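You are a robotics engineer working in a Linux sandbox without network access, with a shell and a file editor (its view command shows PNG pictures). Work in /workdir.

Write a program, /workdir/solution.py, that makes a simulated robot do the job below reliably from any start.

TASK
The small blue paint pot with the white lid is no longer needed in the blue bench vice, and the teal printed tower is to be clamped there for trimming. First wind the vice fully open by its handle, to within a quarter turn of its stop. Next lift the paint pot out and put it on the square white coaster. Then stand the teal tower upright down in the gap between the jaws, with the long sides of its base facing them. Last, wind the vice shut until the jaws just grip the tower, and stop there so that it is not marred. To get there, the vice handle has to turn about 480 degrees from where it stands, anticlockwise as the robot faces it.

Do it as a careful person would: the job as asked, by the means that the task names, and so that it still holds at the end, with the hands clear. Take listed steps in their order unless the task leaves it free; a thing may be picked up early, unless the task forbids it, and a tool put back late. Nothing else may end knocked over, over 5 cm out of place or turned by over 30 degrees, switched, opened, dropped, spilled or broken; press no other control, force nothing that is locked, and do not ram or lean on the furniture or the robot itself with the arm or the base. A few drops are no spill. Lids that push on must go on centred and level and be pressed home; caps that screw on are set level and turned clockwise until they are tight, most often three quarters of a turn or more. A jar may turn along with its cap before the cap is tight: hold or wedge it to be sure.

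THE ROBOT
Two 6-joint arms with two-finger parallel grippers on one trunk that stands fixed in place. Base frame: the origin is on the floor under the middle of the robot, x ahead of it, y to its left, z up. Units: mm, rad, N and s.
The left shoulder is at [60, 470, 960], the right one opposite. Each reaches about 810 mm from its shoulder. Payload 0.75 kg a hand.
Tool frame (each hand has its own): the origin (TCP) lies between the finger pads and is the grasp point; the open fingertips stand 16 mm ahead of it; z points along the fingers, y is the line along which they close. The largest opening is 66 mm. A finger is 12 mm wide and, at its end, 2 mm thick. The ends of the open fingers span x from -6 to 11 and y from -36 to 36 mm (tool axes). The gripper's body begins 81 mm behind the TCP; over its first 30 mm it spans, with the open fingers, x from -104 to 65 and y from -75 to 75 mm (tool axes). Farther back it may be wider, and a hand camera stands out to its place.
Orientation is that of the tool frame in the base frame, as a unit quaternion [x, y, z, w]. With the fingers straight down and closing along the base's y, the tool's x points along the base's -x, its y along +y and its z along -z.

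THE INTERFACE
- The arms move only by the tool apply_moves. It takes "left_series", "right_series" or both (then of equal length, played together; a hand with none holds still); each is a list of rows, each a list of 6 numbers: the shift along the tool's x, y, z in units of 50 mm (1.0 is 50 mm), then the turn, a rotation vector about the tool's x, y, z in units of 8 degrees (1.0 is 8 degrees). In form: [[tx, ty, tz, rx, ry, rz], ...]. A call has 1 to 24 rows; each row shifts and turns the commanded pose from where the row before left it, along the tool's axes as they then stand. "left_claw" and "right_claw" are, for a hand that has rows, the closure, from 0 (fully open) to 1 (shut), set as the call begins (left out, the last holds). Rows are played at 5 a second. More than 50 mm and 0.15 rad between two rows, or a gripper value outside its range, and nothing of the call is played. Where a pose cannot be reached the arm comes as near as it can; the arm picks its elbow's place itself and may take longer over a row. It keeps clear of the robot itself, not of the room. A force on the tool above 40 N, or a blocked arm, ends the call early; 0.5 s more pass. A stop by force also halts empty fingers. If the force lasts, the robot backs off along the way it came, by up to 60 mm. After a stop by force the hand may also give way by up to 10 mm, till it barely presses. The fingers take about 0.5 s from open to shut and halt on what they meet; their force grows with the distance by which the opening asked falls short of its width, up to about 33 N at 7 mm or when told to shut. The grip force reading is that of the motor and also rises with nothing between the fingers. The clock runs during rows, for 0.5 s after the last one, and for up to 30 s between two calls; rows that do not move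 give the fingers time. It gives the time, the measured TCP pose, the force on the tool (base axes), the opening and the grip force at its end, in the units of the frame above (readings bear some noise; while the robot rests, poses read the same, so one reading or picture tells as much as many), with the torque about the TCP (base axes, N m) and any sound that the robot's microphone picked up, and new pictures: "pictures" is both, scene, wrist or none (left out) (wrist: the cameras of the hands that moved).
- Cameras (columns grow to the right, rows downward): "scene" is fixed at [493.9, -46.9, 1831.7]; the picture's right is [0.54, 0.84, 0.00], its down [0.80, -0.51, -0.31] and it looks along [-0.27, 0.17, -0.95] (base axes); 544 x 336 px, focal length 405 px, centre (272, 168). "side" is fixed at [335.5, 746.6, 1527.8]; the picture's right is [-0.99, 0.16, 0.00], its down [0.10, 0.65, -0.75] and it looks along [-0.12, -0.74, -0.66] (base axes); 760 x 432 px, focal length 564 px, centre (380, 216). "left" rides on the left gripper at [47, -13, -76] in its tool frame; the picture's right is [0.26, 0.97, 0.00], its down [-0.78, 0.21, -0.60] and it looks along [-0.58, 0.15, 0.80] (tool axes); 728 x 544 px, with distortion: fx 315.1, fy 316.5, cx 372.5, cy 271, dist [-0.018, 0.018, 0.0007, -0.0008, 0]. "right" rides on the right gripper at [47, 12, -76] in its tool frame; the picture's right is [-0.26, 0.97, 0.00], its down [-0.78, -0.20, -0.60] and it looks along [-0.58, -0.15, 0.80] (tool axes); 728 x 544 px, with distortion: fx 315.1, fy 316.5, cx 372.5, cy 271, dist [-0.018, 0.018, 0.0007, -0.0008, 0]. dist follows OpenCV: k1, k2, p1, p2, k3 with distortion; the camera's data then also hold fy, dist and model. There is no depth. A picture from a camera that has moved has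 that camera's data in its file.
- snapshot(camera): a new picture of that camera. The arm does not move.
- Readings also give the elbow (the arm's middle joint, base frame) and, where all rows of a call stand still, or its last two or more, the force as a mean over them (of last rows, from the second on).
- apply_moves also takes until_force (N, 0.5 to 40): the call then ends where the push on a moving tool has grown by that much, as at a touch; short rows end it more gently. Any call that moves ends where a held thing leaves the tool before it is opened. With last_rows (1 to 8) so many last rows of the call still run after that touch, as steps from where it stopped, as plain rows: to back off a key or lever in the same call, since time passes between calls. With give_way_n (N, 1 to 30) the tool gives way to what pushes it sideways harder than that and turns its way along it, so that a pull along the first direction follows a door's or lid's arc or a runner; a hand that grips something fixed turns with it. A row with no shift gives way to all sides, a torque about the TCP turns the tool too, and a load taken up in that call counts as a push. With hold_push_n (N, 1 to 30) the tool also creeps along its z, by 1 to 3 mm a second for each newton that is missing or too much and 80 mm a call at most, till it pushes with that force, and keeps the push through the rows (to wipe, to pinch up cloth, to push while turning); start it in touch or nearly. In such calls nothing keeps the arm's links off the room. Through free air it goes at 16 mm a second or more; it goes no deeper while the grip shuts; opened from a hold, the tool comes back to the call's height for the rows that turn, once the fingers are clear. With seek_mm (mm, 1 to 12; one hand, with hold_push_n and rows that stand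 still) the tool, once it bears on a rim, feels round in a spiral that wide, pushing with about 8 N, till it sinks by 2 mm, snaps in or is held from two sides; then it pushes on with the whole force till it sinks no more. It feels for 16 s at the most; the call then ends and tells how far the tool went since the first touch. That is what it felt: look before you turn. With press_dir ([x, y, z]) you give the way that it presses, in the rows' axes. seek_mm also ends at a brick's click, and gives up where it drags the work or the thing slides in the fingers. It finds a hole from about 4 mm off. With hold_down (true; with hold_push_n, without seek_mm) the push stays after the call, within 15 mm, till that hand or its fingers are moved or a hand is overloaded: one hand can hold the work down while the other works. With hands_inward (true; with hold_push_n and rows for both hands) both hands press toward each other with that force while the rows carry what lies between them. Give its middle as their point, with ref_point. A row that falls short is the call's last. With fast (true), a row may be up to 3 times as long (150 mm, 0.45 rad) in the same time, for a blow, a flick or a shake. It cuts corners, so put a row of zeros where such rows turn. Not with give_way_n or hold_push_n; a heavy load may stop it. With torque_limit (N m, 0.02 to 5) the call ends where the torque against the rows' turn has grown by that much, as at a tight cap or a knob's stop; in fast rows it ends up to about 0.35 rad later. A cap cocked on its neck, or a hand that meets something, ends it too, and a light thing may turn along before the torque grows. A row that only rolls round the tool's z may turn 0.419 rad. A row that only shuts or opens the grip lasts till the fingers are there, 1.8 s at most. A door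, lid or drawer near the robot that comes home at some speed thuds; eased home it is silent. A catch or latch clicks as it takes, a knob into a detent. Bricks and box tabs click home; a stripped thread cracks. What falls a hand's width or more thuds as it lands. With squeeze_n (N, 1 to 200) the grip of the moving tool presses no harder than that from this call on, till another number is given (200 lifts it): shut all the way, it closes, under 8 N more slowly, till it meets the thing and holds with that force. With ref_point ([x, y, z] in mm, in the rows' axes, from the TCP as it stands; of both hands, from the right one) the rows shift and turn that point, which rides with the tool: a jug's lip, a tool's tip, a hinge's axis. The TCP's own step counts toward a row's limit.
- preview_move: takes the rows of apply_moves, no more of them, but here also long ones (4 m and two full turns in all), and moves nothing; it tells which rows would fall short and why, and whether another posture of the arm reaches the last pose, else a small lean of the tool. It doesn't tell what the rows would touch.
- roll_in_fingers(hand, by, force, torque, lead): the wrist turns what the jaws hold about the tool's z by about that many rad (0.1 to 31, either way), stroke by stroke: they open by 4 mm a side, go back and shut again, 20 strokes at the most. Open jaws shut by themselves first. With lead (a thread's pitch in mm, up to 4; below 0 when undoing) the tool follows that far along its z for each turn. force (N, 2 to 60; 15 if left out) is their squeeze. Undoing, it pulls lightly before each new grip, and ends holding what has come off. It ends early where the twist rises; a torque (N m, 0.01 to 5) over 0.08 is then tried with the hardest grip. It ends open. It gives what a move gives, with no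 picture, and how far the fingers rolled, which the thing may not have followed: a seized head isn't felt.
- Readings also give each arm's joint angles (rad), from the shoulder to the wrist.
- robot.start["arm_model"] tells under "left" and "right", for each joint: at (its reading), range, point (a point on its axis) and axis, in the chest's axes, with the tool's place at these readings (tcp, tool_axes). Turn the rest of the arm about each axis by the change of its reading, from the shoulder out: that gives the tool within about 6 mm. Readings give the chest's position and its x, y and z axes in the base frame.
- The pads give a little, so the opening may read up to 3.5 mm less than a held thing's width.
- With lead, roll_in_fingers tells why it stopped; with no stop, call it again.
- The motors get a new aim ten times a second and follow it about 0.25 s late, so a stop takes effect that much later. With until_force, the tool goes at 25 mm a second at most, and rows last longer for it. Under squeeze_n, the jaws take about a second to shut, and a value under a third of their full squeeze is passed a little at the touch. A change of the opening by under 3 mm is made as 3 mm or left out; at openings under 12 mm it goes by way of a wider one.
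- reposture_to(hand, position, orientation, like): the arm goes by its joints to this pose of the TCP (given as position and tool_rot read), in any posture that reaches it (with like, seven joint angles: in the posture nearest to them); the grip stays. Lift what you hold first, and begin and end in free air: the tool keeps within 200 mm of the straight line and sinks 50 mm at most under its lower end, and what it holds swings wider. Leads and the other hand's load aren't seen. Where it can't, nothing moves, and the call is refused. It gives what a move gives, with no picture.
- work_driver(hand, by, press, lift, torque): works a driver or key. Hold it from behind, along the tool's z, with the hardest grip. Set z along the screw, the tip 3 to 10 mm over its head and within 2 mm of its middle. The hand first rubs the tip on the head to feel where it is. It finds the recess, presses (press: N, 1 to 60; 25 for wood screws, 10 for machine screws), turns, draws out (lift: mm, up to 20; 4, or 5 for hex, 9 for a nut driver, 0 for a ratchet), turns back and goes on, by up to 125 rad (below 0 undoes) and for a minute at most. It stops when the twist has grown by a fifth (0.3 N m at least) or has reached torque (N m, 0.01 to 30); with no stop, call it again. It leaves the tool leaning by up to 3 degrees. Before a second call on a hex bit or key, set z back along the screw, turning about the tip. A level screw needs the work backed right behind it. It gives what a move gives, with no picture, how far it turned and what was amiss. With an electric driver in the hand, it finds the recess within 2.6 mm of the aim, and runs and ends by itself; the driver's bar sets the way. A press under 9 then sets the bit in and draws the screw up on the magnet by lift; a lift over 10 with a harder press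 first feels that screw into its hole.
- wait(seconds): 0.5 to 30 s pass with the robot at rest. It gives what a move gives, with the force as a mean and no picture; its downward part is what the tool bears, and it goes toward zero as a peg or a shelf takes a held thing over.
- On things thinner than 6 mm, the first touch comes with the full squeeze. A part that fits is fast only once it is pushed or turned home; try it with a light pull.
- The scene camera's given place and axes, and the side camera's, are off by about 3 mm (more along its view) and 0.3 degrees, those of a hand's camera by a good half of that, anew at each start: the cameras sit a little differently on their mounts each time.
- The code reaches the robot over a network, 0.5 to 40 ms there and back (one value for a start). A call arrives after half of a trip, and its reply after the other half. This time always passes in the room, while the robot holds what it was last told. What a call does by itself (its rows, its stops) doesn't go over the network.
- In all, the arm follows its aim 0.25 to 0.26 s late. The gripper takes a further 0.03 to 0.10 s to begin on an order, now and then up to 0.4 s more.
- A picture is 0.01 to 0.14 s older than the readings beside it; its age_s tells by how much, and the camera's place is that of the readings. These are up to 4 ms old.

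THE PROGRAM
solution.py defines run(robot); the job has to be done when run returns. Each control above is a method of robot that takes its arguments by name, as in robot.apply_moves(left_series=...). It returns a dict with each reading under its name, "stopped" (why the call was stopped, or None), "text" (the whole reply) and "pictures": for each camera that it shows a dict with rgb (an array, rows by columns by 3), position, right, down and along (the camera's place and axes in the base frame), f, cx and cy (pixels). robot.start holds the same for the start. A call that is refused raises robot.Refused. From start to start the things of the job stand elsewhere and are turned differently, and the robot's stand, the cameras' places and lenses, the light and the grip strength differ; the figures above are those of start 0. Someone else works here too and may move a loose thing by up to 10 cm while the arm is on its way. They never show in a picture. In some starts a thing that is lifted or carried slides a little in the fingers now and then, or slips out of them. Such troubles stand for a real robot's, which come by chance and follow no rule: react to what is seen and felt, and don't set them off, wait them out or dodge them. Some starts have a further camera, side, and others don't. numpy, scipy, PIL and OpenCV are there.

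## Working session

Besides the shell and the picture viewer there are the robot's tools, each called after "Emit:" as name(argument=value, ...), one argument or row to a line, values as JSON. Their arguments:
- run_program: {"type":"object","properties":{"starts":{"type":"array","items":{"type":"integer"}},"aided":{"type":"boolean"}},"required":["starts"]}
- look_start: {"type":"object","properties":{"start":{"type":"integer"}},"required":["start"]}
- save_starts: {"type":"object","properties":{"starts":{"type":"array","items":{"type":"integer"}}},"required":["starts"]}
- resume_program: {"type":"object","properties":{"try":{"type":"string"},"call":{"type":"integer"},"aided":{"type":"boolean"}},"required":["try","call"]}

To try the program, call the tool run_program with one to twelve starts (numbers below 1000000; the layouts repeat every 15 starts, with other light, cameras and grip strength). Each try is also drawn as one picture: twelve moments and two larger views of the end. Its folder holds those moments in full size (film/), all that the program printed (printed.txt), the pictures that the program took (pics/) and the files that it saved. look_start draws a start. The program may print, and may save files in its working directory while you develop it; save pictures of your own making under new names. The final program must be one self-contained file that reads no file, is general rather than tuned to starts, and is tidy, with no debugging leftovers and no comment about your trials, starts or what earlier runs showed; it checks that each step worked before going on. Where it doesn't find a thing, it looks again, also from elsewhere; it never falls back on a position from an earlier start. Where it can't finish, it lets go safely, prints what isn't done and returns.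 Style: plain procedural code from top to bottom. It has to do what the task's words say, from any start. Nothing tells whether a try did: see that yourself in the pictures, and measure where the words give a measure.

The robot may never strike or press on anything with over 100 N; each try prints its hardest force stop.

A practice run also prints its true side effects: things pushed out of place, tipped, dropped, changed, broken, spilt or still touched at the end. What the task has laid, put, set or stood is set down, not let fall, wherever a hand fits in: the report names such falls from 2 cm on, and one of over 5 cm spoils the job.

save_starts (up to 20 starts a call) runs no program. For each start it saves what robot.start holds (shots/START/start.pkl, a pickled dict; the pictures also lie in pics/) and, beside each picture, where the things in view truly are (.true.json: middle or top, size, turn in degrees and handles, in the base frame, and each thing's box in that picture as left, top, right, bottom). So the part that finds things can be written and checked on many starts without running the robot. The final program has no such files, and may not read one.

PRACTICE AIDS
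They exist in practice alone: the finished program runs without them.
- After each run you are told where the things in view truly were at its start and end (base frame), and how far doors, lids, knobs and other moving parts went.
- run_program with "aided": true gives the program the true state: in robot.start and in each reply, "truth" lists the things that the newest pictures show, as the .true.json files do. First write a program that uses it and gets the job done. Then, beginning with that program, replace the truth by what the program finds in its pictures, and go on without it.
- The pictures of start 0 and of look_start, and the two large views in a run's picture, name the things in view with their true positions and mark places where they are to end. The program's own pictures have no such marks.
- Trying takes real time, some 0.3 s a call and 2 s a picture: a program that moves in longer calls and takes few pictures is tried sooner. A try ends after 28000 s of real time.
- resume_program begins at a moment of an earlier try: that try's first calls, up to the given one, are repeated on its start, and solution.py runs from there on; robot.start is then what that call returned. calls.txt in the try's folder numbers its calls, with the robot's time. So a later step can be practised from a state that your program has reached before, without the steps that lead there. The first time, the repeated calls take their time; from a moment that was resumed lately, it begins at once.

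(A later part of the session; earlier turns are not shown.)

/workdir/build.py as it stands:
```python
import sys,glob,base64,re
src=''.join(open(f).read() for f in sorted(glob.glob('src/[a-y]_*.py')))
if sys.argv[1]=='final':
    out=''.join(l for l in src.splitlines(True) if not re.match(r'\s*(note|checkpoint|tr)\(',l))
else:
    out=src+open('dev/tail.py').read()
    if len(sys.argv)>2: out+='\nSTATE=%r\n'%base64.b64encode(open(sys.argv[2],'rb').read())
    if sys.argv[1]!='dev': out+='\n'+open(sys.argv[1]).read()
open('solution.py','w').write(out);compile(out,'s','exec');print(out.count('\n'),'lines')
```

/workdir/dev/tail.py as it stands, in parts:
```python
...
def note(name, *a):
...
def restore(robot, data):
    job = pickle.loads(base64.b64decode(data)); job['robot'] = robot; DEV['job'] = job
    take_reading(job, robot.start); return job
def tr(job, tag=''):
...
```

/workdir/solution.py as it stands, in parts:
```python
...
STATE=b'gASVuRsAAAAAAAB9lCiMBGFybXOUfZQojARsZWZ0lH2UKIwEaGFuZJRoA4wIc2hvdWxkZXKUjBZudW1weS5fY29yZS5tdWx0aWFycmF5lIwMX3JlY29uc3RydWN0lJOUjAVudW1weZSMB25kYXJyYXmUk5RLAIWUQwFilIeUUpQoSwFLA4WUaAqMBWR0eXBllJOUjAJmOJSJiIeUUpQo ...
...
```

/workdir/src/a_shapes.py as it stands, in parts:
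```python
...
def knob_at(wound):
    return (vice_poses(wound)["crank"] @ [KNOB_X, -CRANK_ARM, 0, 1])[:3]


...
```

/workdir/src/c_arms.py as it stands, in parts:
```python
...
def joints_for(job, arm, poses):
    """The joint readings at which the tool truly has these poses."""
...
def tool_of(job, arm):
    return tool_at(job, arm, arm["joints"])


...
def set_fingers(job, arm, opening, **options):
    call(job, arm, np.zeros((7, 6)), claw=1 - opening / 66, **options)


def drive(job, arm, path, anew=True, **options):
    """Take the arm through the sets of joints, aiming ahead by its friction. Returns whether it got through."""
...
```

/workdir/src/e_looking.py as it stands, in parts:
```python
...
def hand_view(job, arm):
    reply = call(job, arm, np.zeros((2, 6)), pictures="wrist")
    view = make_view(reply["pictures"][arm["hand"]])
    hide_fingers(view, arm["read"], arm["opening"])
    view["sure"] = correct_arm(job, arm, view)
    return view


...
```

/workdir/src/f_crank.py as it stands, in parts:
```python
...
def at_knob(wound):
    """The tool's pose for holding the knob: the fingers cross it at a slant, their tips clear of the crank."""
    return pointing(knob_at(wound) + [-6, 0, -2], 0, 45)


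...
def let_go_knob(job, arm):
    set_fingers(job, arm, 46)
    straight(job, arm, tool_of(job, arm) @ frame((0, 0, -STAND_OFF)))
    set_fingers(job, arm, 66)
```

```bash
cd /workdir && cut -c1-170 runs/011_start11/log.txt; cat runs/011_start11/calls.txt | grep -n wait
```

```text
 176.6 #0 vice right seen 452 share 0.74 [ 1.  -0.1  0.8  0.   0.4 -0. ] reach 17
 181.6 #1 vice left seen 343 share 0.89 [-0.   0.  -0.5  0.2 -0.1  0.1] reach 10
 184.6 #2 vice left seen 192 share 0.96 [-0.4 -0.3  0.2 -0.   0.  -0.1] reach 7
 184.6 #3 crank  wound 110.8 backing 116
 195.7 knob 15.2 [ 1.   3.1 -0.9  0.4  0.1 -0.1]
 195.7 TRUTH  handle 114.80 | pot [383.0, 260.0, 897.0] tilt 0 yaw -163.0 | coaster [380.0, 260.0, 863.0] tilt 0 yaw -180.0 | tower [334.0, 68.0, 967.0] tilt 0 yaw -90.0 
 198.8 t 150 lag -5.8 hand-knob [-5.3 -0.6 -9.5] z 23.9 14.3 [2.8, -18.7, -7.2] [335.0, 68.0, 967.0] 0 -90.0
 200.5 t 180 lag -11.8 hand-knob [ -5.3  -0.3 -14.1] z 56.1 14.3 [5.6, -13.5, -15.5] [335.0, 68.0, 967.0] 0 -90.0
 202.1 t 210 lag -0.1 hand-knob [-8.2 -0.2 -5.3] z 82.8 15.0 [2.6, -11.4, -10.6] [336.0, 68.0, 967.0] 0 -90.0
 203.8 t 240 lag 4.5 hand-knob [-8.3 -1.1 -2.1] z 105.3 15.8 [-0.7, 15.6, -5.9] [336.0, 68.0, 967.0] 0 -90.0
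 205.4 t 270 lag 4.4 hand-knob [-7.4 -1.1 -2.2] z 115.6 15.8 [-1.5, 17.3, -3.4] [337.0, 68.0, 967.0] 0 -90.0
 206.6 t 300 lag 3.2 hand-knob [-6.4 -0.9 -3.9] z 107.7 15.4 [-0.4, 20.1, -2.2] [337.0, 68.0, 967.0] 0 -90.0
 207.7 t 330 lag 2.2 hand-knob [-6.4 -1.  -5.2] z 84.8 15.2 [-1.1, 20.4, -0.1] [338.0, 68.0, 967.0] 0 -90.0
 208.8 t 360 lag 1.1 hand-knob [-4.8 -0.5 -4.9] z 54.2 15.0 [-2.4, -0.7, 5.8] [338.0, 68.0, 967.0] 0 -90.0
 210.5 t 390 lag 5.8 hand-knob [-5.  -0.5 -8.1] z 25.3 14.3 [-0.1, -9.5, 4.6] [339.0, 68.0, 967.0] 0 -90.0
 212.1 t 420 lag 1.3 hand-knob [-5.9 -0.5 -9.7] z -3.0 14.3 [0.2, -19.7, -0.7] [339.0, 68.0, 967.0] 0 -90.0
 213.3 t 450 lag -3.4 hand-knob [-5.8 -0.7 -6.5] z -8.4 14.5 [-0.6, -18.8, -5.3] [339.0, 68.0, 967.0] 0 -90.0
 214.4 t 480 lag -4.1 hand-knob [-6.  -0.5 -7.5] z 0.8 14.3 [-0.1, -17.4, -2.0] [339.0, 68.0, 967.0] 0 -90.0
 215.5 t 510 lag -7.7 hand-knob [-6.  -0.7 -9.7] z 25.6 14.3 [1.0, -17.7, -8.8] [339.0, 68.0, 967.0] 0 -90.0
 217.2 t 540 lag -11.5 hand-knob [ -6.1  -0.  -14.3] z 55.6 14.3 [1.8, -9.2, -14.1] [339.0, 68.0, 967.0] 0 -90.0
 218.8 t 570 lag 0.4 hand-knob [-7.7 -1.  -5.8] z 81.9 15.0 [0.6, -9.4, -11.1] [339.0, 68.0, 967.0] 0 -90.0
 220.5 t 600 lag 5.5 hand-knob [-7.6 -1.2 -2. ] z 104.8 15.8 [0.0, 13.6, -7.0] [339.0, 68.0, 967.0] 0 -90.0
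 222.1 t 630 lag 3.9 hand-knob [-6.8 -0.9 -2.2] z 115.7 15.8 [-1.4, 18.0, -3.6] [339.0, 68.0, 967.0] 0 -90.0
 223.2 t 660 lag 2.9 hand-knob [-6.6 -1.3 -2. ] z 109.4 16.1 [0.2, 20.4, -3.9] [339.0, 68.0, 967.0] 0 -90.0
 224.4 t 690 lag 1.8 hand-knob [-6.5 -1.  -4.6] z 85.0 15.4 [-1.3, 21.0, 0.5] [339.0, 68.0, 967.0] 0 -90.0
 225.5 t 720 lag 1.8 hand-knob [-5.4 -1.1 -5.6] z 54.2 15.0 [-2.7, 2.5, 6.8] [339.0, 68.0, 967.0] 0 -90.0
 227.2 t 750 lag 4.8 hand-knob [-5.7 -0.8 -8.1] z 24.4 14.3 [-0.6, -6.4, 5.4] [339.0, 68.0, 967.0] 0 -90.0
 228.3 t 780 lag 1.3 hand-knob [ -6.3  -0.7 -11. ] z -4.3 13.9 [-0.9, -21.9, -10.4] [339.0, 68.0, 967.0] 0 -90.0
 229.4 t 810 lag -1.4 hand-knob [-6.2 -0.4 -8.1] z -10.1 14.3 [-2.2, -20.1, -13.2] [339.0, 68.0, 967.0] 0 -90.0
 230.6 t 840 lag -3.1 hand-knob [-5.3 -0.9 -7.2] z 0.5 14.5 [-1.0, -17.2, -8.9] [339.0, 68.0, 967.0] 0 -90.0
 231.7 t 870 lag -8.3 hand-knob [ -5.3  -0.5 -10.1] z 25.7 14.1 [4.3, -18.0, -7.5] [339.0, 68.0, 967.0] 0 -90.0
 232.8 t 900 lag -10.9 hand-knob [ -4.8  -0.1 -14.4] z 54.9 13.6 [2.5, -8.0, -13.9] [339.0, 68.0, 967.0] 0 -90.0
 234.5 t 930 lag 0.3 hand-knob [-7.5 -0.7 -4.5] z 83.3 15.4 [2.8, -11.4, -10.5] [339.0, 68.0, 967.0] 0 -90.0
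 236.1 t 960 lag 5.1 hand-knob [-7.2 -0.6 -2.2] z 104.9 15.8 [-0.3, 14.8, -7.4] [339.0, 68.0, 967.0] 0 -90.0
 237.8 t 990 lag 4.5 hand-knob [-7.1 -1.  -2.3] z 115.5 15.8 [-1.3, 17.9, -4.1] [339.0, 68.0, 967.0] 0 -90.0
 238.9 t 1020 lag 5.1 hand-knob [-6.3 -0.7 -3.3] z 109.1 15.4 [-0.5, 19.4, -2.5] [339.0, 68.0, 967.0] 0 -90.0
 240.0 t 1050 lag 4.2 hand-knob [-6.1 -0.9 -5.2] z 86.6 15.2 [-1.7, 19.5, -0.6] [339.0, 68.0, 967.0] 0 -90.0
 241.7 t 1080 lag 3.2 hand-knob [-5.4 -0.9 -8.3] z 53.1 14.3 [-2.1, -0.6, 6.9] [339.0, 68.0, 967.0] 0 -90.0
 242.6 #4 vice right seen 427 share 0.79 [ 0.2 -0.1  0.  -0.   0.1  0.1] reach 11
 242.6 checkpoint w1080
 245.0 t 1110 lag 8.0 hand-knob [ -5.7  -0.9 -11.6] z 23.9 13.9 [-0.3, -9.7, 5.6] [339.0, 68.0, 967.0] 0 -90.0
 246.6 t 1140 lag 0.3 hand-knob [ -5.7  -0.8 -12.8] z -6.6 13.6 [-1.5, -22.5, -4.4] [339.0, 68.0, 967.0] 0 -90.0
 248.3 t 1170 lag -3.5 hand-knob [-5.5 -0.6 -8.7] z -10.6 14.3 [-0.9, -20.3, -7.9] [339.0, 68.0, 967.0] 0 -90.0
 249.4 t 1200 lag -3.0 hand-knob [-5.3 -0.5 -7.5] z 0.2 14.5 [-1.5, -17.2, -9.2] [339.0, 68.0, 967.0] 0 -90.0
 250.5 t 1230 lag -5.7 hand-knob [-5.  -0.6 -8.8] z 24.5 14.3 [1.6, -18.5, -8.3] [339.0, 68.0, 967.0] 0 -90.0
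 251.7 t 1260 lag -10.6 hand-knob [ -5.2  -0.6 -12.1] z 57.0 13.9 [3.6, -10.0, -14.2] [339.0, 68.0, 967.0] 0 -90.0
 253.4 t 1290 lag 0.3 hand-knob [-7.2 -0.6 -6.2] z 81.5 14.7 [1.7, -11.3, -18.0] [339.0, 68.0, 967.0] 0 -90.0
 255.0 t 1320 lag 4.0 hand-knob [-6.6 -0.4 -2.3] z 105.5 15.8 [0.1, 14.2, -8.1] [339.0, 68.0, 967.0] 0 -90.0
 256.1 t 1350 lag 2.8 hand-knob [-6.4 -1.  -2.4] z 115.5 15.8 [-1.2, 18.7, -3.8] [339.0, 68.0, 967.0] 0 -90.0
 257.8 t 1380 lag 1.9 hand-knob [-6.2 -1.1 -2.5] z 108.4 16.1 [-0.9, 21.5, -3.9] [339.0, 68.0, 967.0] 0 -90.0
 258.9 t 1410 lag 1.2 hand-knob [-5.9 -1.2 -2.8] z 86.3 15.8 [-2.6, 21.9, -0.3] [339.0, 68.0, 967.0] 0 -90.0
 260.1 t 1440 lag 0.8 hand-knob [-4.6 -0.9 -3.8] z 55.0 15.4 [-2.3, -2.9, 7.6] [339.0, 68.0, 967.0] 0 -90.0
 261.0 #5 vice right seen 440 share 0.86 [ 0.1 -0.4 -0.1  0.   0.2 -0. ] reach 10
 261.0 checkpoint w1440
 263.9 t 1470 lag 4.4 hand-knob [-5.  -0.3 -7.9] z 24.2 14.3 [-0.7, -6.8, 5.2] [339.0, 68.0, 967.0] 0 -90.0
 265.0 t 1500 lag 0.3 hand-knob [ -5.7  -0.4 -10.7] z -4.5 14.1 [-1.1, -21.1, -2.8] [339.0, 68.0, 967.0] 0 -90.0
 266.1 t 1530 lag -2.5 hand-knob [-5.5 -0.8 -8.2] z -10.2 14.5 [-0.2, -19.5, -6.2] [339.0, 68.0, 967.0] 0 -90.0
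 267.3 t 1560 lag -3.9 hand-knob [-5.9 -0.8 -7.7] z 0.5 14.3 [-1.1, -17.4, -2.6] [339.0, 68.0, 967.0] 0 -90.0
 268.4 t 1590 lag -8.2 hand-knob [ -6.1  -0.3 -10.5] z 25.2 14.1 [2.2, -19.0, -8.1] [339.0, 68.0, 967.0] 0 -90.0
 269.6 t 1620 lag -12.3 hand-knob [ -5.9  -0.2 -15.3] z 55.5 14.3 [4.0, -11.7, -14.8] [339.0, 68.0, 967.0] 0 -90.0
 271.2 t 1650 lag -0.5 hand-knob [-6.8 -0.8 -6.1] z 82.3 14.7 [2.4, -9.1, -11.3] [339.0, 68.0, 967.0] 0 -90.0
 272.5 t 1680 lag 4.5 hand-knob [-7.  -0.7 -3.7] z 103.8 15.6 [0.8, 13.8, -8.3] [339.0, 68.0, 967.0] 0 -90.0
 274.2 t 1710 lag 7.1 hand-knob [-6.9 -1.1 -2.6] z 114.9 16.1 [-0.9, 22.7, -4.2] [339.0, 68.0, 967.0] 0 -90.0
 275.1 #6 vice right seen 404 share 0.85 [0.2 0.1 0.3 0.2 0.  0. ] reach 10
 275.1 checkpoint w1710
 277.5 STOP left stopped in row 3 (left hand): the force on the tool passed its limit at 40 N (the readings are from after the stop); the commanded pose is now the measur
 277.5 t 1740 lag 30.7 hand-knob [-4.6 -4.4 -8.4] z 109.6 20.9 [0.9, -16.9, -0.3] [339.0, 68.0, 967.0] 0 -90.0
 278.4 #7 vice right seen 404 share 0.87 [ 0.  -0.1  0.1  0.1  0.   0. ] reach 10
 285.0 TRUTH  handle 1709.20 | pot [383.0, 260.0, 897.0] tilt 0 yaw -163.0 | coaster [380.0, 260.0, 863.0] tilt 0 yaw -180.0 | tower [339.0, 68.0, 967.0] tilt 0 yaw -90.0
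36:36 54.1 s wait
65:65 98.5 s wait
112:112 168.9 s wait
164:164 243.8 s wait
178:178 262.2 s wait
189:189 276.3 s wait
```

View /workdir/runs/011_start11/film.png

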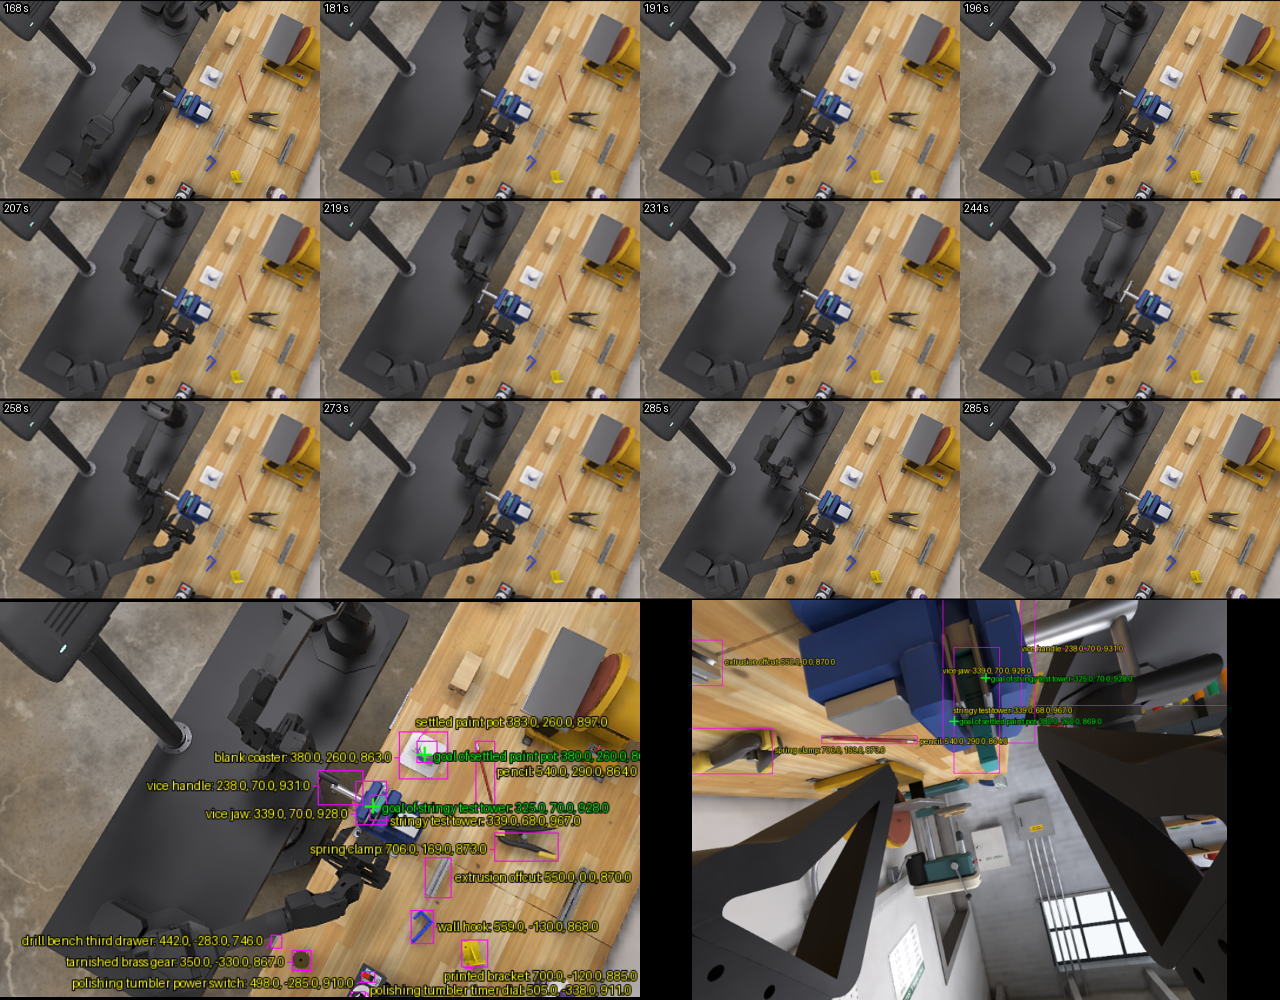

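```bash
cd /workdir && cat > dev/x6.py <<'EOF'
def T(job):
    t={x['name'].split()[-1]:x for x in job['reply']['truth']};return t
def run(robot):
    job=restore(robot,STATE);L,R=job['arms']['left'],job['arms']['right']
    def pose(w,ry=63,lead=5,d=1):
        p=at_knob(w);p[1,3]*=ry/60
        p[2,3]=max(p[2,3]+1-lead*max(0,d*np.cos(np.radians(w-35*d))),-1);return p
    w=1440
    def go(ws):
        ok=drive(job,L,joints_for(job,L,np.array([pose(j) for j in ws])),anew=False);w=ws[-1]
        t=T(job);now=t['handle']['now'];r=job['reply']
        note('t',w,'now %.1f jaw %.2f lag %.1f'%(now,t['jaw']['now'],w-now),'hand-knob',tool_of(job,L)[:3,3]-knob_at(now),'hand-goal',tool_of(job,L)[:3,3]-pose(w)[:3,3],L['opening'],r['left_finger_force'],r['left_force'],r['left_ft_torque'],t.get('tower',{}).get('centre'))
        return ok
    go(list(range(1450,1661,10)))
    for rep in range(2):
        for w in range(1662,1760,2):
            if not go([w]):break
        hand_view(job,R)
        if rep==0:
            go(list(range(1712,1659,-4)));set_fingers(job,L,0,squeeze_n=2)
    job['wound']=1709;let_go_knob(job,L);tr(job)
EOF
python3 build.py dev/x6.py runs/011_start11/w1440.pkl
```

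```text
1159 lines
```

Emit:
resume_program(
  try="011_start11",
  call=178,
  aided=true,
)

```text
start 11: the program ran to its end; ended at 353 s after 101 calls; force stops 1, the hardest at 40 N; side effects: none; picture: runs/012_start11/film.png
truly, at the start (base frame, mm): vice handle middle [218.0, 77.0, 907.0], turned to 480.0 degrees (shut 0.0, open 2400.0); settled paint pot middle [340.0, 75.0, 994.0], turned -179.0 degrees; blank coaster middle [380.0, 260.0, 863.0], turned -180.0 degrees; stringy test tower middle [380.0, -140.0, 899.0], turned -90.0 degrees; bench vice jaw gap top [325.0, 70.0, 928.0], turned -90.0 degrees; vice jaw middle [319.0, 70.0, 928.0], slid to 8.0 (shut 0.0, open 40.0); tarnished brass gear middle [350.0, -330.0, 867.0], turned -180.0 degrees; polishing tumbler power switch middle [498.0, -285.0, 910.0], turned to -0.0 degrees (shut 0.0, open 44.0); extrusion offcut middle [550.0, 0.0, 870.0], turned -180.0 degrees; wall hook middle [559.0, -130.0, 868.0], turned -106.0 degrees; pencil middle [540.0, 290.0, 864.0], turned -50.0 degrees; polishing tumbler timer dial middle [505.0, -338.0, 911.0], turned to 0.0 degrees (shut 0.0, open 120.0); rough wood offcut middle [380.0, 500.0, 877.0], turned -180.0 degrees
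truly, at the end (base frame, mm): vice handle middle [237.0, 83.0, 922.0], turned to 1636.9 degrees (shut 0.0, open 2400.0); settled paint pot middle [383.0, 260.0, 897.0], turned -163.0 degrees; blank coaster middle [380.0, 260.0, 863.0], turned -180.0 degrees; stringy test tower middle [338.0, 68.0, 967.0], turned -90.0 degrees; bench vice jaw gap top [325.0, 70.0, 928.0], turned -90.0 degrees; vice jaw middle [338.0, 70.0, 928.0], slid to 27.3 (shut 0.0, open 40.0); extrusion offcut middle [550.0, 0.0, 870.0], turned -180.0 degrees; wall hook middle [559.0, -130.0, 868.0], turned -106.0 degrees; polishing tumbler power switch middle [498.0, -285.0, 910.0], turned to -0.0 degrees (shut 0.0, open 44.0); tarnished brass gear middle [350.0, -330.0, 867.0], turned -180.0 degrees; polishing tumbler timer dial middle [505.0, -338.0, 911.0], turned to 0.0 degrees (shut 0.0, open 120.0); drill bench third drawer middle [442.0, -283.0, 746.0], slid to 0.0 (shut 0.0, open 340.0); pencil middle [540.0, 290.0, 864.0], turned -50.0 degrees; printed bracket middle [700.0, -120.0, 885.0], turned -143.0 degrees; spring clamp middle [706.0, 169.0, 873.0], turned -160.0 degrees
truly, parts that move: vice handle turns from 0 (shut) to 2400 (open) degrees: 480 at the start, 110.7 to 1707.3 on the way, 1636.9 at the end; vice jaw slides from 0 (shut) to 40 (open) mm: 8 at the start, 1.8 to 28.5 on the way, 27.3 at the end; polishing tumbler power switch turns from 0 (shut) to 44 (open) degrees: -0 at the start, -0 to -0 on the way, -0 at the end; polishing tumbler timer dial turns from 0 (shut) to 120 (open) degrees: 0 at the start, 0 to 0 on the way, 0 at the end; drill bench third drawer slides from 0 (shut) to 340 (open) mm: 0 at the start, 0 to 0 on the way, 0 at the end; drill bench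 second drawer slides from 0 (shut) to 340 (open) mm: 0 at the start, 0 to 0 on the way, 0 at the end
```

```bash
cd /workdir && cut -c1-190 runs/012_start11/log.txt | sed 's/hand-knob/hk/; s/hand-goal/hg/' 
```

```text
 267.2 t 1660 now 1656.9 jaw 27.60 lag 3.1 hk [-7.4 -1.2 -5.1] hg [-1.5 -1.4 -6.6] 14.7 6.8 [1.4, -0.6, -16.8] [-0.05, -0.01, -0.27] [339.0, 68.0, 967.0]
 267.9 t 1662 now 1657.7 jaw 27.60 lag 4.3 hk [-7.1 -1.  -4.9] hg [-1.2 -0.3 -7.3] 15.0 6.3 [1.9, 0.3, -14.2] [-0.2, 0.07, -0.34] [339.0, 68.0, 967.0]
 268.6 t 1664 now 1660.3 jaw 27.70 lag 3.7 hk [-7.6 -0.8 -4.6] hg [-1.6 -0.3 -6.4] 15.2 6.3 [2.2, 7.2, -11.4] [-0.18, 0.01, -0.33] [339.0, 68.0, 967.0]
 269.9 t 1666 now 1661.8 jaw 27.70 lag 4.2 hk [-6.8 -0.6 -4. ] hg [-0.9  0.3 -6.1] 15.4 6.0 [1.9, 7.3, -11.2] [-0.2, 0.01, -0.34] [339.0, 68.0, 967.0]
 270.6 t 1668 now 1663.2 jaw 27.70 lag 4.8 hk [-6.9 -0.9 -4.5] hg [-1.   0.7 -7. ] 15.4 6.5 [1.1, 9.1, -9.4] [-0.21, 0.04, -0.39] [339.0, 68.0, 967.0]
 271.4 t 1670 now 1666.6 jaw 27.80 lag 3.4 hk [-6.8 -0.6 -3.8] hg [-0.8  0.1 -5.2] 15.4 6.8 [0.6, 10.3, -9.1] [-0.22, 0.04, -0.35] [339.0, 68.0, 967.0]
 272.6 t 1672 now 1669.1 jaw 27.80 lag 2.9 hk [-6.9 -0.6 -3.3] hg [-0.9 -0.1 -4.2] 15.6 5.5 [-0.4, 9.9, -7.7] [-0.22, 0.07, -0.35] [339.0, 68.0, 967.0]
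 273.4 t 1674 now 1669.3 jaw 27.80 lag 4.7 hk [-6.9 -0.5 -3.4] hg [-0.9  1.6 -5.5] 15.6 6.2 [-0.2, 11.6, -8.8] [-0.23, 0.04, -0.34] [339.0, 68.0, 967.0]
 274.1 t 1676 now 1672.4 jaw 27.90 lag 3.6 hk [-6.8 -0.8 -2.6] hg [-0.8  0.6 -3.8] 15.6 5.9 [-0.5, 13.4, -8.8] [-0.26, 0.03, -0.37] [339.0, 68.0, 967.0]
 274.9 t 1678 now 1674.6 jaw 27.90 lag 3.4 hk [-6.9 -1.1 -2.9] hg [-0.9  0.3 -3.8] 15.6 6.3 [-1.0, 14.6, -8.1] [-0.2, 0.03, -0.31] [339.0, 68.0, 967.0]
 275.6 t 1680 now 1675.4 jaw 27.90 lag 4.6 hk [-6.9 -1.  -2.4] hg [-1.   1.6 -4. ] 15.6 6.2 [-0.3, 14.1, -8.2] [-0.21, 0.0, -0.35] [339.0, 68.0, 967.0]
 276.3 t 1682 now 1677.3 jaw 28.00 lag 4.7 hk [-6.6 -0.8 -2.1] hg [-0.7  2.1 -3.6] 15.8 6.3 [0.2, 15.8, -6.5] [-0.21, -0.01, -0.26] [339.0, 68.0, 967.0]
 277.7 t 1684 now 1679.7 jaw 28.00 lag 4.3 hk [-7.1 -0.9 -2.8] hg [-1.2  1.7 -3.9] 15.8 5.8 [-1.0, 14.2, -4.7] [-0.06, -0.01, -0.16] [339.0, 68.0, 967.0]
 278.4 t 1686 now 1680.7 jaw 28.00 lag 5.3 hk [-7.1 -1.1 -2.3] hg [-1.2  2.6 -3.8] 15.8 6.2 [-1.3, 16.4, -4.5] [-0.14, 0.08, -0.2] [339.0, 68.0, 967.0]
 279.1 t 1688 now 1683.4 jaw 28.10 lag 4.6 hk [-7.1 -0.9 -2.3] hg [-1.1  2.3 -3.2] 16.1 5.9 [-0.8, 17.4, -4.7] [-0.2, -0.04, -0.29] [339.0, 68.0, 967.0]
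 279.9 t 1690 now 1686.0 jaw 28.10 lag 4.0 hk [-6.8 -1.1 -1.9] hg [-0.9  1.8 -2.4] 16.1 6.6 [-0.8, 16.6, -5.2] [-0.2, -0.02, -0.28] [339.0, 68.0, 967.0]
 280.6 t 1692 now 1688.4 jaw 28.10 lag 3.6 hk [-6.7 -1.3 -1.6] hg [-0.7  1.3 -1.9] 15.8 5.7 [-2.1, 18.0, -4.0] [-0.21, 0.01, -0.24] [339.0, 68.0, 967.0]
 281.3 t 1694 now 1690.7 jaw 28.20 lag 3.3 hk [-6.7 -1.  -2.1] hg [-0.8  1.5 -2.2] 15.8 5.8 [-1.4, 18.1, -4.5] [-0.21, -0.01, -0.2] [339.0, 68.0, 967.0]
 282.1 t 1696 now 1691.8 jaw 28.20 lag 4.2 hk [-6.7 -1.2 -1.7] hg [-0.7  2.3 -2. ] 15.8 5.7 [-1.1, 18.2, -5.9] [-0.18, -0.02, -0.26] [339.0, 68.0, 967.0]
 282.8 t 1698 now 1694.1 jaw 28.20 lag 3.9 hk [-6.6 -0.7 -2.1] hg [-0.7  2.6 -2.1] 15.8 5.9 [-1.2, 18.9, -5.4] [-0.18, -0.05, -0.27] [339.0, 68.0, 967.0]
 283.5 t 1700 now 1695.8 jaw 28.30 lag 4.2 hk [-6.6 -0.9 -1.9] hg [-0.7  2.9 -1.8] 15.8 6.1 [-1.3, 19.3, -4.2] [-0.14, 0.03, -0.2] [339.0, 68.0, 967.0]
 284.3 t 1702 now 1697.8 jaw 28.30 lag 4.2 hk [-6.4 -1.1 -2.2] hg [-0.5  2.8 -2. ] 15.8 5.6 [-1.9, 19.6, -3.0] [-0.15, 0.02, -0.21] [339.0, 68.0, 967.0]
 285.0 t 1704 now 1700.3 jaw 28.30 lag 3.7 hk [-6.4 -1.3 -1.6] hg [-0.5  2.2 -1.2] 16.1 6.5 [-2.5, 21.3, -3.1] [-0.16, -0.05, -0.24] [339.0, 68.0, 967.0]
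 285.8 t 1706 now 1701.4 jaw 28.40 lag 4.6 hk [-6.3 -1.2 -2. ] hg [-0.4  3.4 -1.5] 16.1 6.4 [-2.7, 21.5, -3.5] [-0.21, -0.05, -0.22] [339.0, 68.0, 967.0]
 286.5 t 1708 now 1702.9 jaw 28.40 lag 5.1 hk [-6.3 -1.  -2.5] hg [-0.4  4.2 -1.9] 16.1 6.0 [-1.8, 22.7, -3.2] [-0.24, -0.04, -0.23] [339.0, 68.0, 967.0]
 287.2 t 1710 now 1704.4 jaw 28.40 lag 5.6 hk [-6.4 -1.3 -2.3] hg [-0.5  4.6 -1.6] 16.1 6.0 [-3.7, 26.4, -2.8] [-0.26, -0.05, -0.23] [339.0, 68.0, 967.0]
 287.9 t 1712 now 1705.0 jaw 28.40 lag 7.0 hk [-6.4 -1.5 -2.5] hg [-0.5  5.9 -1.7] 16.1 6.0 [-3.3, 29.1, -2.3] [-0.28, -0.08, -0.22] [339.0, 68.0, 967.0]
 289.2 t 1714 now 1705.8 jaw 28.40 lag 8.2 hk [-5.5 -1.8 -2.7] hg [ 0.4  7.  -1.8] 16.9 6.0 [-5.2, 20.2, 0.7] [0.23, -0.29, 0.4] [339.0, 68.0, 967.0]
 290.5 t 1716 now 1706.1 jaw 28.40 lag 9.9 hk [-5.4 -3.7 -2.5] hg [ 0.5  7.  -1.3] 19.8 7.4 [-2.9, 30.2, -1.3] [-0.33, 0.06, -0.15] [339.0, 68.0, 967.0]
 291.2 t 1718 now 1706.3 jaw 28.40 lag 11.7 hk [-5.2 -4.8 -2.5] hg [ 0.6  7.8 -1.1] 22.7 7.7 [-5.4, 32.8, -0.6] [-0.32, 0.01, -0.12] [339.0, 68.0, 967.0]
 292.0 t 1720 now 1706.3 jaw 28.40 lag 13.7 hk [-5.1 -6.1 -2.4] hg [ 0.6  8.7 -0.7] 25.3 7.3 [-4.7, 29.1, -0.8] [0.17, -0.28, 0.32] [339.0, 68.0, 967.0]
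 292.9 t 1722 now 1706.5 jaw 28.40 lag 15.5 hk [-5.1 -8.6 -2.4] hg [ 0.6  8.2 -0.2] 29.5 8.8 [-4.6, 34.0, -1.1] [-0.32, -0.05, -0.12] [339.0, 68.0, 967.0]
 293.6 t 1724 now 1706.6 jaw 28.40 lag 17.4 hk [ -5.1 -10.2  -3.1] hg [ 0.6  8.6 -0.4] 33.0 8.0 [-5.5, 32.4, -0.8] [-0.26, 0.1, -0.07] [339.0, 68.0, 967.0]
 294.4 t 1726 now 1706.6 jaw 28.40 lag 19.4 hk [ -4.9 -11.9  -3.4] hg [ 0.7  9.  -0.2] 36.3 8.3 [-5.6, 34.0, -0.4] [-0.3, -0.06, -0.1] [339.0, 68.0, 967.0]
 295.1 t 1728 now 1706.8 jaw 28.40 lag 21.2 hk [ -4.8 -14.4  -3.5] hg [0.8 8.4 0.3] 40.7 8.4 [-3.0, 34.4, 1.3] [-0.28, 0.23, -0.06] [339.0, 68.0, 967.0]
 295.8 t 1730 now 1706.9 jaw 28.40 lag 23.1 hk [ -4.6 -16.1  -4.1] hg [1.  8.7 0.4] 44.7 8.5 [-3.5, 32.4, 1.5] [-0.16, 0.22, 0.04] [339.0, 68.0, 967.0]
 296.6 t 1732 now 1706.9 jaw 28.40 lag 25.1 hk [ -4.  -17.7  -4.8] hg [1.5 9.2 0.4] 48.0 6.7 [-4.5, 26.9, 2.3] [0.23, -0.04, 0.47] [339.0, 68.0, 967.0]
 297.7 t 1734 now 1707.1 jaw 28.40 lag 26.9 hk [ -3.8 -20.2  -6.6] hg [ 1.7  8.4 -0.5] 53.0 7.5 [-4.4, 30.9, 1.2] [0.06, -0.16, 0.21] [339.0, 68.0, 967.0]
 299.1 t 1736 now 1707.2 jaw 28.40 lag 28.8 hk [ -2.7 -23.1  -7.8] hg [ 2.8  7.5 -0.8] 58.5 7.0 [-2.0, 26.1, 2.6] [-0.09, 0.18, 0.12] [339.0, 68.0, 967.0]
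 300.0 t 1738 now 1707.2 jaw 28.40 lag 30.8 hk [ -2.5 -25.   -8. ] hg [ 3.   7.5 -0.1] 62.0 7.6 [-4.1, 28.1, 2.2] [0.21, -0.28, 0.35] [339.0, 68.0, 967.0]
 300.7 t 1740 now 1707.2 jaw 28.40 lag 32.8 hk [ -2.7 -26.4  -7.8] hg [2.7 8.  1.2] 64.9 7.6 [-4.7, 32.6, 0.9] [-0.2, 0.01, -0.09] [339.0, 68.0, 967.0]
 301.4 t 1742 now 1707.2 jaw 28.50 lag 34.8 hk [ -2.6 -27.1  -8. ] hg [2.8 9.2 2. ] 66.0 6.8 [-4.2, 36.3, 2.6] [-0.25, -0.05, -0.21] [339.0, 68.0, 967.0]
 302.4 STOP left stopped in row 1 (left hand): the force on the tool passed its limit at 40 N (the readings are from after the stop); the commanded pose is now the measured one | clock: 302.
 302.4 t 1744 now 1707.3 jaw 28.50 lag 36.7 hk [ -2.1 -26.   -8.5] hg [ 3.3 12.1  2.7] 64.2 2.6 [-1.4, 1.4, 1.5] [-0.2, -0.05, -0.2] [339.0, 68.0, 967.0]
 303.4 #0 vice right seen 433 share 0.55 [ 0.1 -0.1  0.2  0.1  0.1  0.1] reach 10
 306.9 t 1660 now 1645.8 jaw 27.40 lag 14.2 hk [-3.4  4.3 16.3] hg [ 2.4 10.   4.9] 28.6 4.3 [2.6, -23.9, -4.9] [0.1, -0.01, 0.21] [338.0, 68.0, 967.0]
 309.7 t 1662 now 1636.9 jaw 27.30 lag 25.1 hk [-3.9  2.3 29.7] hg [ 1.7 12.9  8. ] 5.3 1.0 [-0.4, 5.3, -6.9] [-0.23, 0.02, -0.23] [338.0, 68.0, 967.0]
 310.4 t 1664 now 1636.9 jaw 27.30 lag 27.1 hk [-3.9  1.4 31.1] hg [ 1.7 13.5  7.9] 0.0 3.3 [0.0, 6.8, -6.2] [-0.17, 0.1, -0.17] [338.0, 68.0, 967.0]
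 311.2 t 1666 now 1636.9 jaw 27.30 lag 29.1 hk [-3.3 -0.  34.5] hg [ 2.2 13.6  9.8] 0.0 3.5 [1.0, 13.3, -2.3] [-0.24, 0.12, -0.2] [338.0, 68.0, 967.0]
 311.9 t 1668 now 1636.9 jaw 27.30 lag 31.1 hk [-3.8 -2.7 34.1] hg [ 1.7 12.6  8. ] 0.0 3.1 [-0.5, 14.3, -2.6] [-0.23, 0.02, -0.3] [338.0, 68.0, 967.0]
 312.6 t 1670 now 1636.9 jaw 27.30 lag 33.1 hk [-3.8 -2.9 35.1] hg [ 1.6 14.   7.6] 0.0 3.5 [0.6, 13.4, -2.2] [-0.27, 0.03, -0.25] [338.0, 68.0, 967.0]
 313.4 t 1672 now 1636.9 jaw 27.30 lag 35.1 hk [-3.8 -4.8 36.5] hg [ 1.6 13.8  7.7] 0.0 3.4 [-0.6, 14.6, -2.5] [-0.24, 0.0, -0.26] [338.0, 68.0, 967.0]
 314.1 t 1674 now 1636.9 jaw 27.30 lag 37.1 hk [-3.5 -7.4 37.1] hg [ 1.8 13.   7. ] 0.0 3.4 [-0.6, 15.4, -2.5] [-0.22, 0.01, -0.27] [338.0, 68.0, 967.0]
 314.9 t 1676 now 1636.9 jaw 27.30 lag 39.1 hk [-3.5 -8.3 38.6] hg [ 1.8 13.9  7.3] 0.0 2.8 [0.7, 14.5, -2.1] [-0.24, 0.03, -0.28] [338.0, 68.0, 967.0]
 315.6 t 1678 now 1636.9 jaw 27.30 lag 41.1 hk [ -3.5 -10.3  39.8] hg [ 1.8 13.8  7.3] 0.0 3.3 [0.5, 14.9, -2.4] [-0.26, 0.01, -0.28] [338.0, 68.0, 967.0]
 316.3 t 1680 now 1636.9 jaw 27.30 lag 43.1 hk [ -3.5 -13.3  41.4] hg [ 1.8 12.7  7.8] 0.0 3.8 [-0.7, 14.9, -2.4] [-0.25, -0.03, -0.24] [338.0, 68.0, 967.0]
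 317.1 t 1682 now 1636.9 jaw 27.30 lag 45.1 hk [ -3.4 -14.3  42.1] hg [ 1.9 13.6  7.5] 0.0 3.1 [-0.1, 14.4, -3.3] [-0.25, -0.05, -0.28] [338.0, 68.0, 967.0]
 317.8 t 1684 now 1636.9 jaw 27.30 lag 47.1 hk [ -3.3 -16.3  42.3] hg [ 2.  13.5  6.8] 0.0 3.5 [0.0, 14.8, -2.5] [-0.27, -0.01, -0.26] [338.0, 68.0, 967.0]
 318.5 t 1686 now 1636.9 jaw 27.30 lag 49.1 hk [ -3.1 -19.3  42.7] hg [ 2.1 12.5  6.4] 0.0 3.1 [0.1, 15.7, -2.8] [-0.23, -0.02, -0.27] [338.0, 68.0, 967.0]
 319.3 t 1688 now 1636.9 jaw 27.30 lag 51.1 hk [ -2.9 -21.   44.2] hg [ 2.3 12.8  7.1] 0.0 3.5 [0.0, 15.7, -3.0] [-0.21, 0.0, -0.26] [338.0, 68.0, 967.0]
 320.0 t 1690 now 1636.9 jaw 27.30 lag 53.1 hk [ -2.9 -23.1  44.6] hg [ 2.2 12.7  6.7] 0.0 3.1 [0.4, 15.4, -2.6] [-0.23, 0.01, -0.29] [338.0, 68.0, 967.0]
 320.7 t 1692 now 1636.9 jaw 27.30 lag 55.1 hk [ -2.9 -24.8  45.1] hg [ 2.1 13.2  6.5] 0.0 3.6 [0.8, 15.5, -3.2] [-0.24, 0.02, -0.29] [338.0, 68.0, 967.0]
 321.5 t 1694 now 1636.9 jaw 27.30 lag 57.1 hk [ -2.7 -27.5  46.6] hg [ 2.3 12.5  7.4] 0.0 3.3 [-0.5, 15.2, -2.3] [-0.24, -0.03, -0.25] [338.0, 68.0, 967.0]
 322.2 t 1696 now 1636.9 jaw 27.30 lag 59.1 hk [ -2.7 -28.9  46.5] hg [ 2.4 13.2  6.7] 0.0 3.4 [-0.5, 15.3, -2.7] [-0.26, -0.04, -0.27] [338.0, 68.0, 967.0]
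 322.9 t 1698 now 1636.9 jaw 27.30 lag 61.1 hk [ -2.6 -30.9  46.8] hg [ 2.4 13.4  6.6] 0.0 3.7 [0.3, 15.4, -3.0] [-0.26, 0.0, -0.25] [338.0, 68.0, 967.0]
 323.7 t 1700 now 1636.9 jaw 27.30 lag 63.1 hk [ -2.5 -33.4  47. ] hg [ 2.5 13.1  6.3] 0.0 3.3 [0.3, 16.2, -2.4] [-0.26, 0.03, -0.29] [338.0, 68.0, 967.0]
 324.4 t 1702 now 1636.9 jaw 27.30 lag 65.1 hk [ -3.2 -36.5  47.5] hg [ 1.8 12.1  6.6] 0.0 2.5 [0.2, 14.1, -2.7] [-0.28, 0.02, -0.27] [338.0, 68.0, 967.0]
 325.1 t 1704 now 1636.9 jaw 27.30 lag 67.1 hk [ -2.9 -38.1  47.5] hg [ 2.  12.7  6.3] 0.0 3.3 [-0.1, 15.7, -2.3] [-0.22, 0.0, -0.27] [338.0, 68.0, 967.0]
 325.9 t 1706 now 1636.9 jaw 27.30 lag 69.1 hk [ -3.  -39.5  48.1] hg [ 1.8 13.5  6.7] 0.0 3.0 [0.2, 15.3, -3.3] [-0.24, -0.01, -0.26] [338.0, 68.0, 967.0]
 326.6 t 1708 now 1636.9 jaw 27.30 lag 71.1 hk [ -2.8 -42.4  48.8] hg [ 2.  12.8  7.2] 0.0 2.7 [0.6, 15.6, -2.9] [-0.29, 0.01, -0.3] [338.0, 68.0, 967.0]
 327.4 t 1710 now 1636.9 jaw 27.30 lag 73.1 hk [ -2.7 -45.3  48.3] hg [ 2.1 12.1  6.8] 0.0 3.7 [-0.4, 16.7, -3.3] [-0.24, -0.07, -0.27] [338.0, 68.0, 967.0]
 328.1 t 1712 now 1636.9 jaw 27.30 lag 75.1 hk [ -2.8 -46.7  48.1] hg [ 1.9 12.9  6.6] 0.0 3.3 [0.7, 16.4, -1.6] [-0.25, -0.04, -0.29] [338.0, 68.0, 967.0]
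 328.8 t 1714 now 1636.9 jaw 27.30 lag 77.1 hk [ -2.7 -49.1  48.2] hg [ 2.  12.7  6.8] 0.0 3.3 [0.3, 15.2, -2.9] [-0.24, -0.02, -0.26] [338.0, 68.0, 967.0]
 329.6 t 1716 now 1636.9 jaw 27.30 lag 79.1 hk [ -2.6 -52.1  47.6] hg [ 2.1 11.8  6.4] 0.0 3.0 [-0.3, 16.0, -2.4] [-0.22, 0.0, -0.26] [338.0, 68.0, 967.0]
 330.3 t 1718 now 1636.9 jaw 27.30 lag 81.1 hk [ -2.4 -54.   47.1] hg [ 2.2 12.2  6.1] 0.0 3.1 [-1.0, 17.1, -1.7] [-0.27, -0.06, -0.26] [338.0, 68.0, 967.0]
 331.0 t 1720 now 1636.9 jaw 27.30 lag 83.1 hk [ -2.3 -56.2  47.6] hg [ 2.3 12.1  7. ] 0.0 3.2 [-0.3, 16.3, -2.6] [-0.22, -0.02, -0.24] [338.0, 68.0, 967.0]
 331.8 t 1722 now 1636.9 jaw 27.30 lag 85.1 hk [ -2.3 -57.6  47. ] hg [ 2.3 12.9  6.7] 0.0 3.1 [0.6, 16.2, -2.2] [-0.23, 0.01, -0.24] [338.0, 68.0, 967.0]
 332.5 t 1724 now 1636.9 jaw 27.30 lag 87.1 hk [ -2.4 -60.1  47. ] hg [ 2.2 12.6  7.2] 0.0 3.7 [0.3, 15.6, -3.2] [-0.26, -0.06, -0.27] [338.0, 68.0, 967.0]
 333.2 t 1726 now 1636.9 jaw 27.30 lag 89.1 hk [ -2.1 -62.6  46.8] hg [ 2.4 12.2  7.6] 0.0 3.5 [0.0, 16.6, -2.3] [-0.23, -0.05, -0.28] [338.0, 68.0, 967.0]
 334.0 t 1728 now 1636.9 jaw 27.30 lag 91.1 hk [ -2.1 -64.5  45.9] hg [ 2.4 12.4  7.3] 0.0 3.4 [-0.1, 16.0, -2.5] [-0.12, -0.03, -0.13] [338.0, 68.0, 967.0]
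 334.7 t 1730 now 1636.9 jaw 27.30 lag 93.1 hk [ -2.  -66.9  45.5] hg [ 2.5 12.1  7.6] 0.0 3.3 [-0.4, 16.8, -2.8] [-0.19, -0.03, -0.22] [338.0, 68.0, 967.0]
 335.4 t 1732 now 1636.9 jaw 27.30 lag 95.1 hk [ -1.9 -69.1  44. ] hg [ 2.5 11.9  6.8] 0.0 3.3 [-0.2, 16.6, -2.3] [-0.16, -0.06, -0.1] [338.0, 68.0, 967.0]
 336.2 t 1734 now 1636.9 jaw 27.30 lag 97.1 hk [ -1.8 -70.8  42.7] hg [ 2.5 12.3  6.4] 0.0 3.4 [-1.1, 16.1, -3.0] [-0.13, -0.07, -0.12] [338.0, 68.0, 967.0]
 336.9 t 1736 now 1636.9 jaw 27.30 lag 99.1 hk [ -1.8 -73.7  41.8] hg [ 2.5 11.3  6.3] 0.0 3.2 [-0.6, 16.6, -2.4] [-0.22, 0.01, -0.26] [338.0, 68.0, 967.0]
 337.6 t 1738 now 1636.9 jaw 27.30 lag 101.1 hk [ -1.8 -75.6  41.6] hg [ 2.5 11.4  7.1] 0.0 3.2 [-0.1, 17.8, -2.6] [-0.21, -0.03, -0.23] [338.0, 68.0, 967.0]
 338.4 t 1740 now 1636.9 jaw 27.30 lag 103.1 hk [ -1.7 -77.   40. ] hg [ 2.6 11.9  6.5] 0.0 3.0 [-0.3, 17.6, -2.4] [-0.16, -0.05, -0.14] [338.0, 68.0, 967.0]
 339.1 t 1742 now 1636.9 jaw 27.30 lag 105.1 hk [ -2.4 -78.6  39.7] hg [ 1.9 12.1  7.3] 0.0 2.7 [-0.8, 16.3, -1.7] [-0.08, -0.11, -0.09] [338.0, 68.0, 967.0]
 339.9 t 1744 now 1636.9 jaw 27.30 lag 107.1 hk [ -2.3 -81.3  37.8] hg [ 1.9 11.3  6.5] 0.0 2.8 [-1.0, 17.5, -1.7] [-0.11, -0.07, -0.11] [338.0, 68.0, 967.0]
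 340.6 t 1746 now 1636.9 jaw 27.30 lag 109.1 hk [ -2.4 -83.2  35.7] hg [ 1.8 11.3  5.7] 0.0 3.5 [-0.6, 16.9, -2.0] [-0.04, -0.12, -0.02] [338.0, 68.0, 967.0]
 341.3 t 1748 now 1636.9 jaw 27.30 lag 111.1 hk [ -2.3 -85.   34.2] hg [ 1.8 11.2  5.6] 0.0 3.5 [-1.4, 17.0, -2.0] [0.04, -0.11, 0.02] [338.0, 68.0, 967.0]
 342.1 t 1750 now 1636.9 jaw 27.30 lag 113.1 hk [ -2.5 -88.3  33.8] hg [1.6 9.6 6.7] 0.0 3.2 [-2.3, 7.3, 2.4] [0.21, 0.0, 0.26] [338.0, 68.0, 967.0]
 342.8 t 1752 now 1636.9 jaw 27.30 lag 115.1 hk [ -1.7 -88.3  30.7] hg [ 2.4 11.3  5.2] 0.0 3.5 [-1.0, 16.9, -0.2] [0.25, 0.07, 0.27] [338.0, 68.0, 967.0]
 343.5 t 1754 now 1636.9 jaw 27.30 lag 117.1 hk [ -1.6 -90.   30. ] hg [ 2.5 11.2  6.1] 0.0 3.2 [-2.1, 15.9, -1.4] [0.24, 0.05, 0.28] [338.0, 68.0, 967.0]
 344.3 t 1756 now 1636.9 jaw 27.30 lag 119.1 hk [ -1.5 -91.3  28.3] hg [ 2.5 11.4  6. ] 0.0 3.5 [-1.0, 16.1, -0.6] [0.21, 0.08, 0.23] [338.0, 68.0, 967.0]
 345.0 t 1758 now 1636.9 jaw 27.30 lag 121.1 hk [ -1.5 -93.1  27.2] hg [ 2.5 11.1  6.6] 0.0 3.1 [-1.5, 16.6, -1.1] [0.21, 0.06, 0.26] [338.0, 68.0, 967.0]
 345.9 #1 vice right seen 433 share 0.60 [ 0.3  0.  -0.3  0.   0.1 -0.1] reach 12
 352.6 TRUTH  handle 1636.90 | pot [383.0, 260.0, 897.0] tilt 0 yaw -163.0 | coaster [380.0, 260.0, 863.0] tilt 0 yaw -180.0 | tower [338.0, 68.0, 967.0] tilt 0 yaw -90.0 | jaw 27.30
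```

```bash
cd /workdir && ls runs/011_start11/pics | tail; python3 - <<'EOF'
import cv2,glob
fs=sorted(glob.glob('runs/011_start11/pics/*right.png'))
a=cv2.imread(fs[-1]);print(fs[-1],a.shape)
a=(255*(a/255.)**.6).astype('uint8')
cv2.imwrite('v/a.png',cv2.resize(a[0:280,250:530],None,fx=3.5,fy=3.5,interpolation=cv2.INTER_CUBIC))
EOF
```

```text
211_right.json
211_right.png
223_right.json
223_right.png
226_right.json
226_right.png
230_scene.json
230_scene.png
231_side.json
231_side.png
runs/011_start11/pics/226_right.png (544, 728, 3)
```

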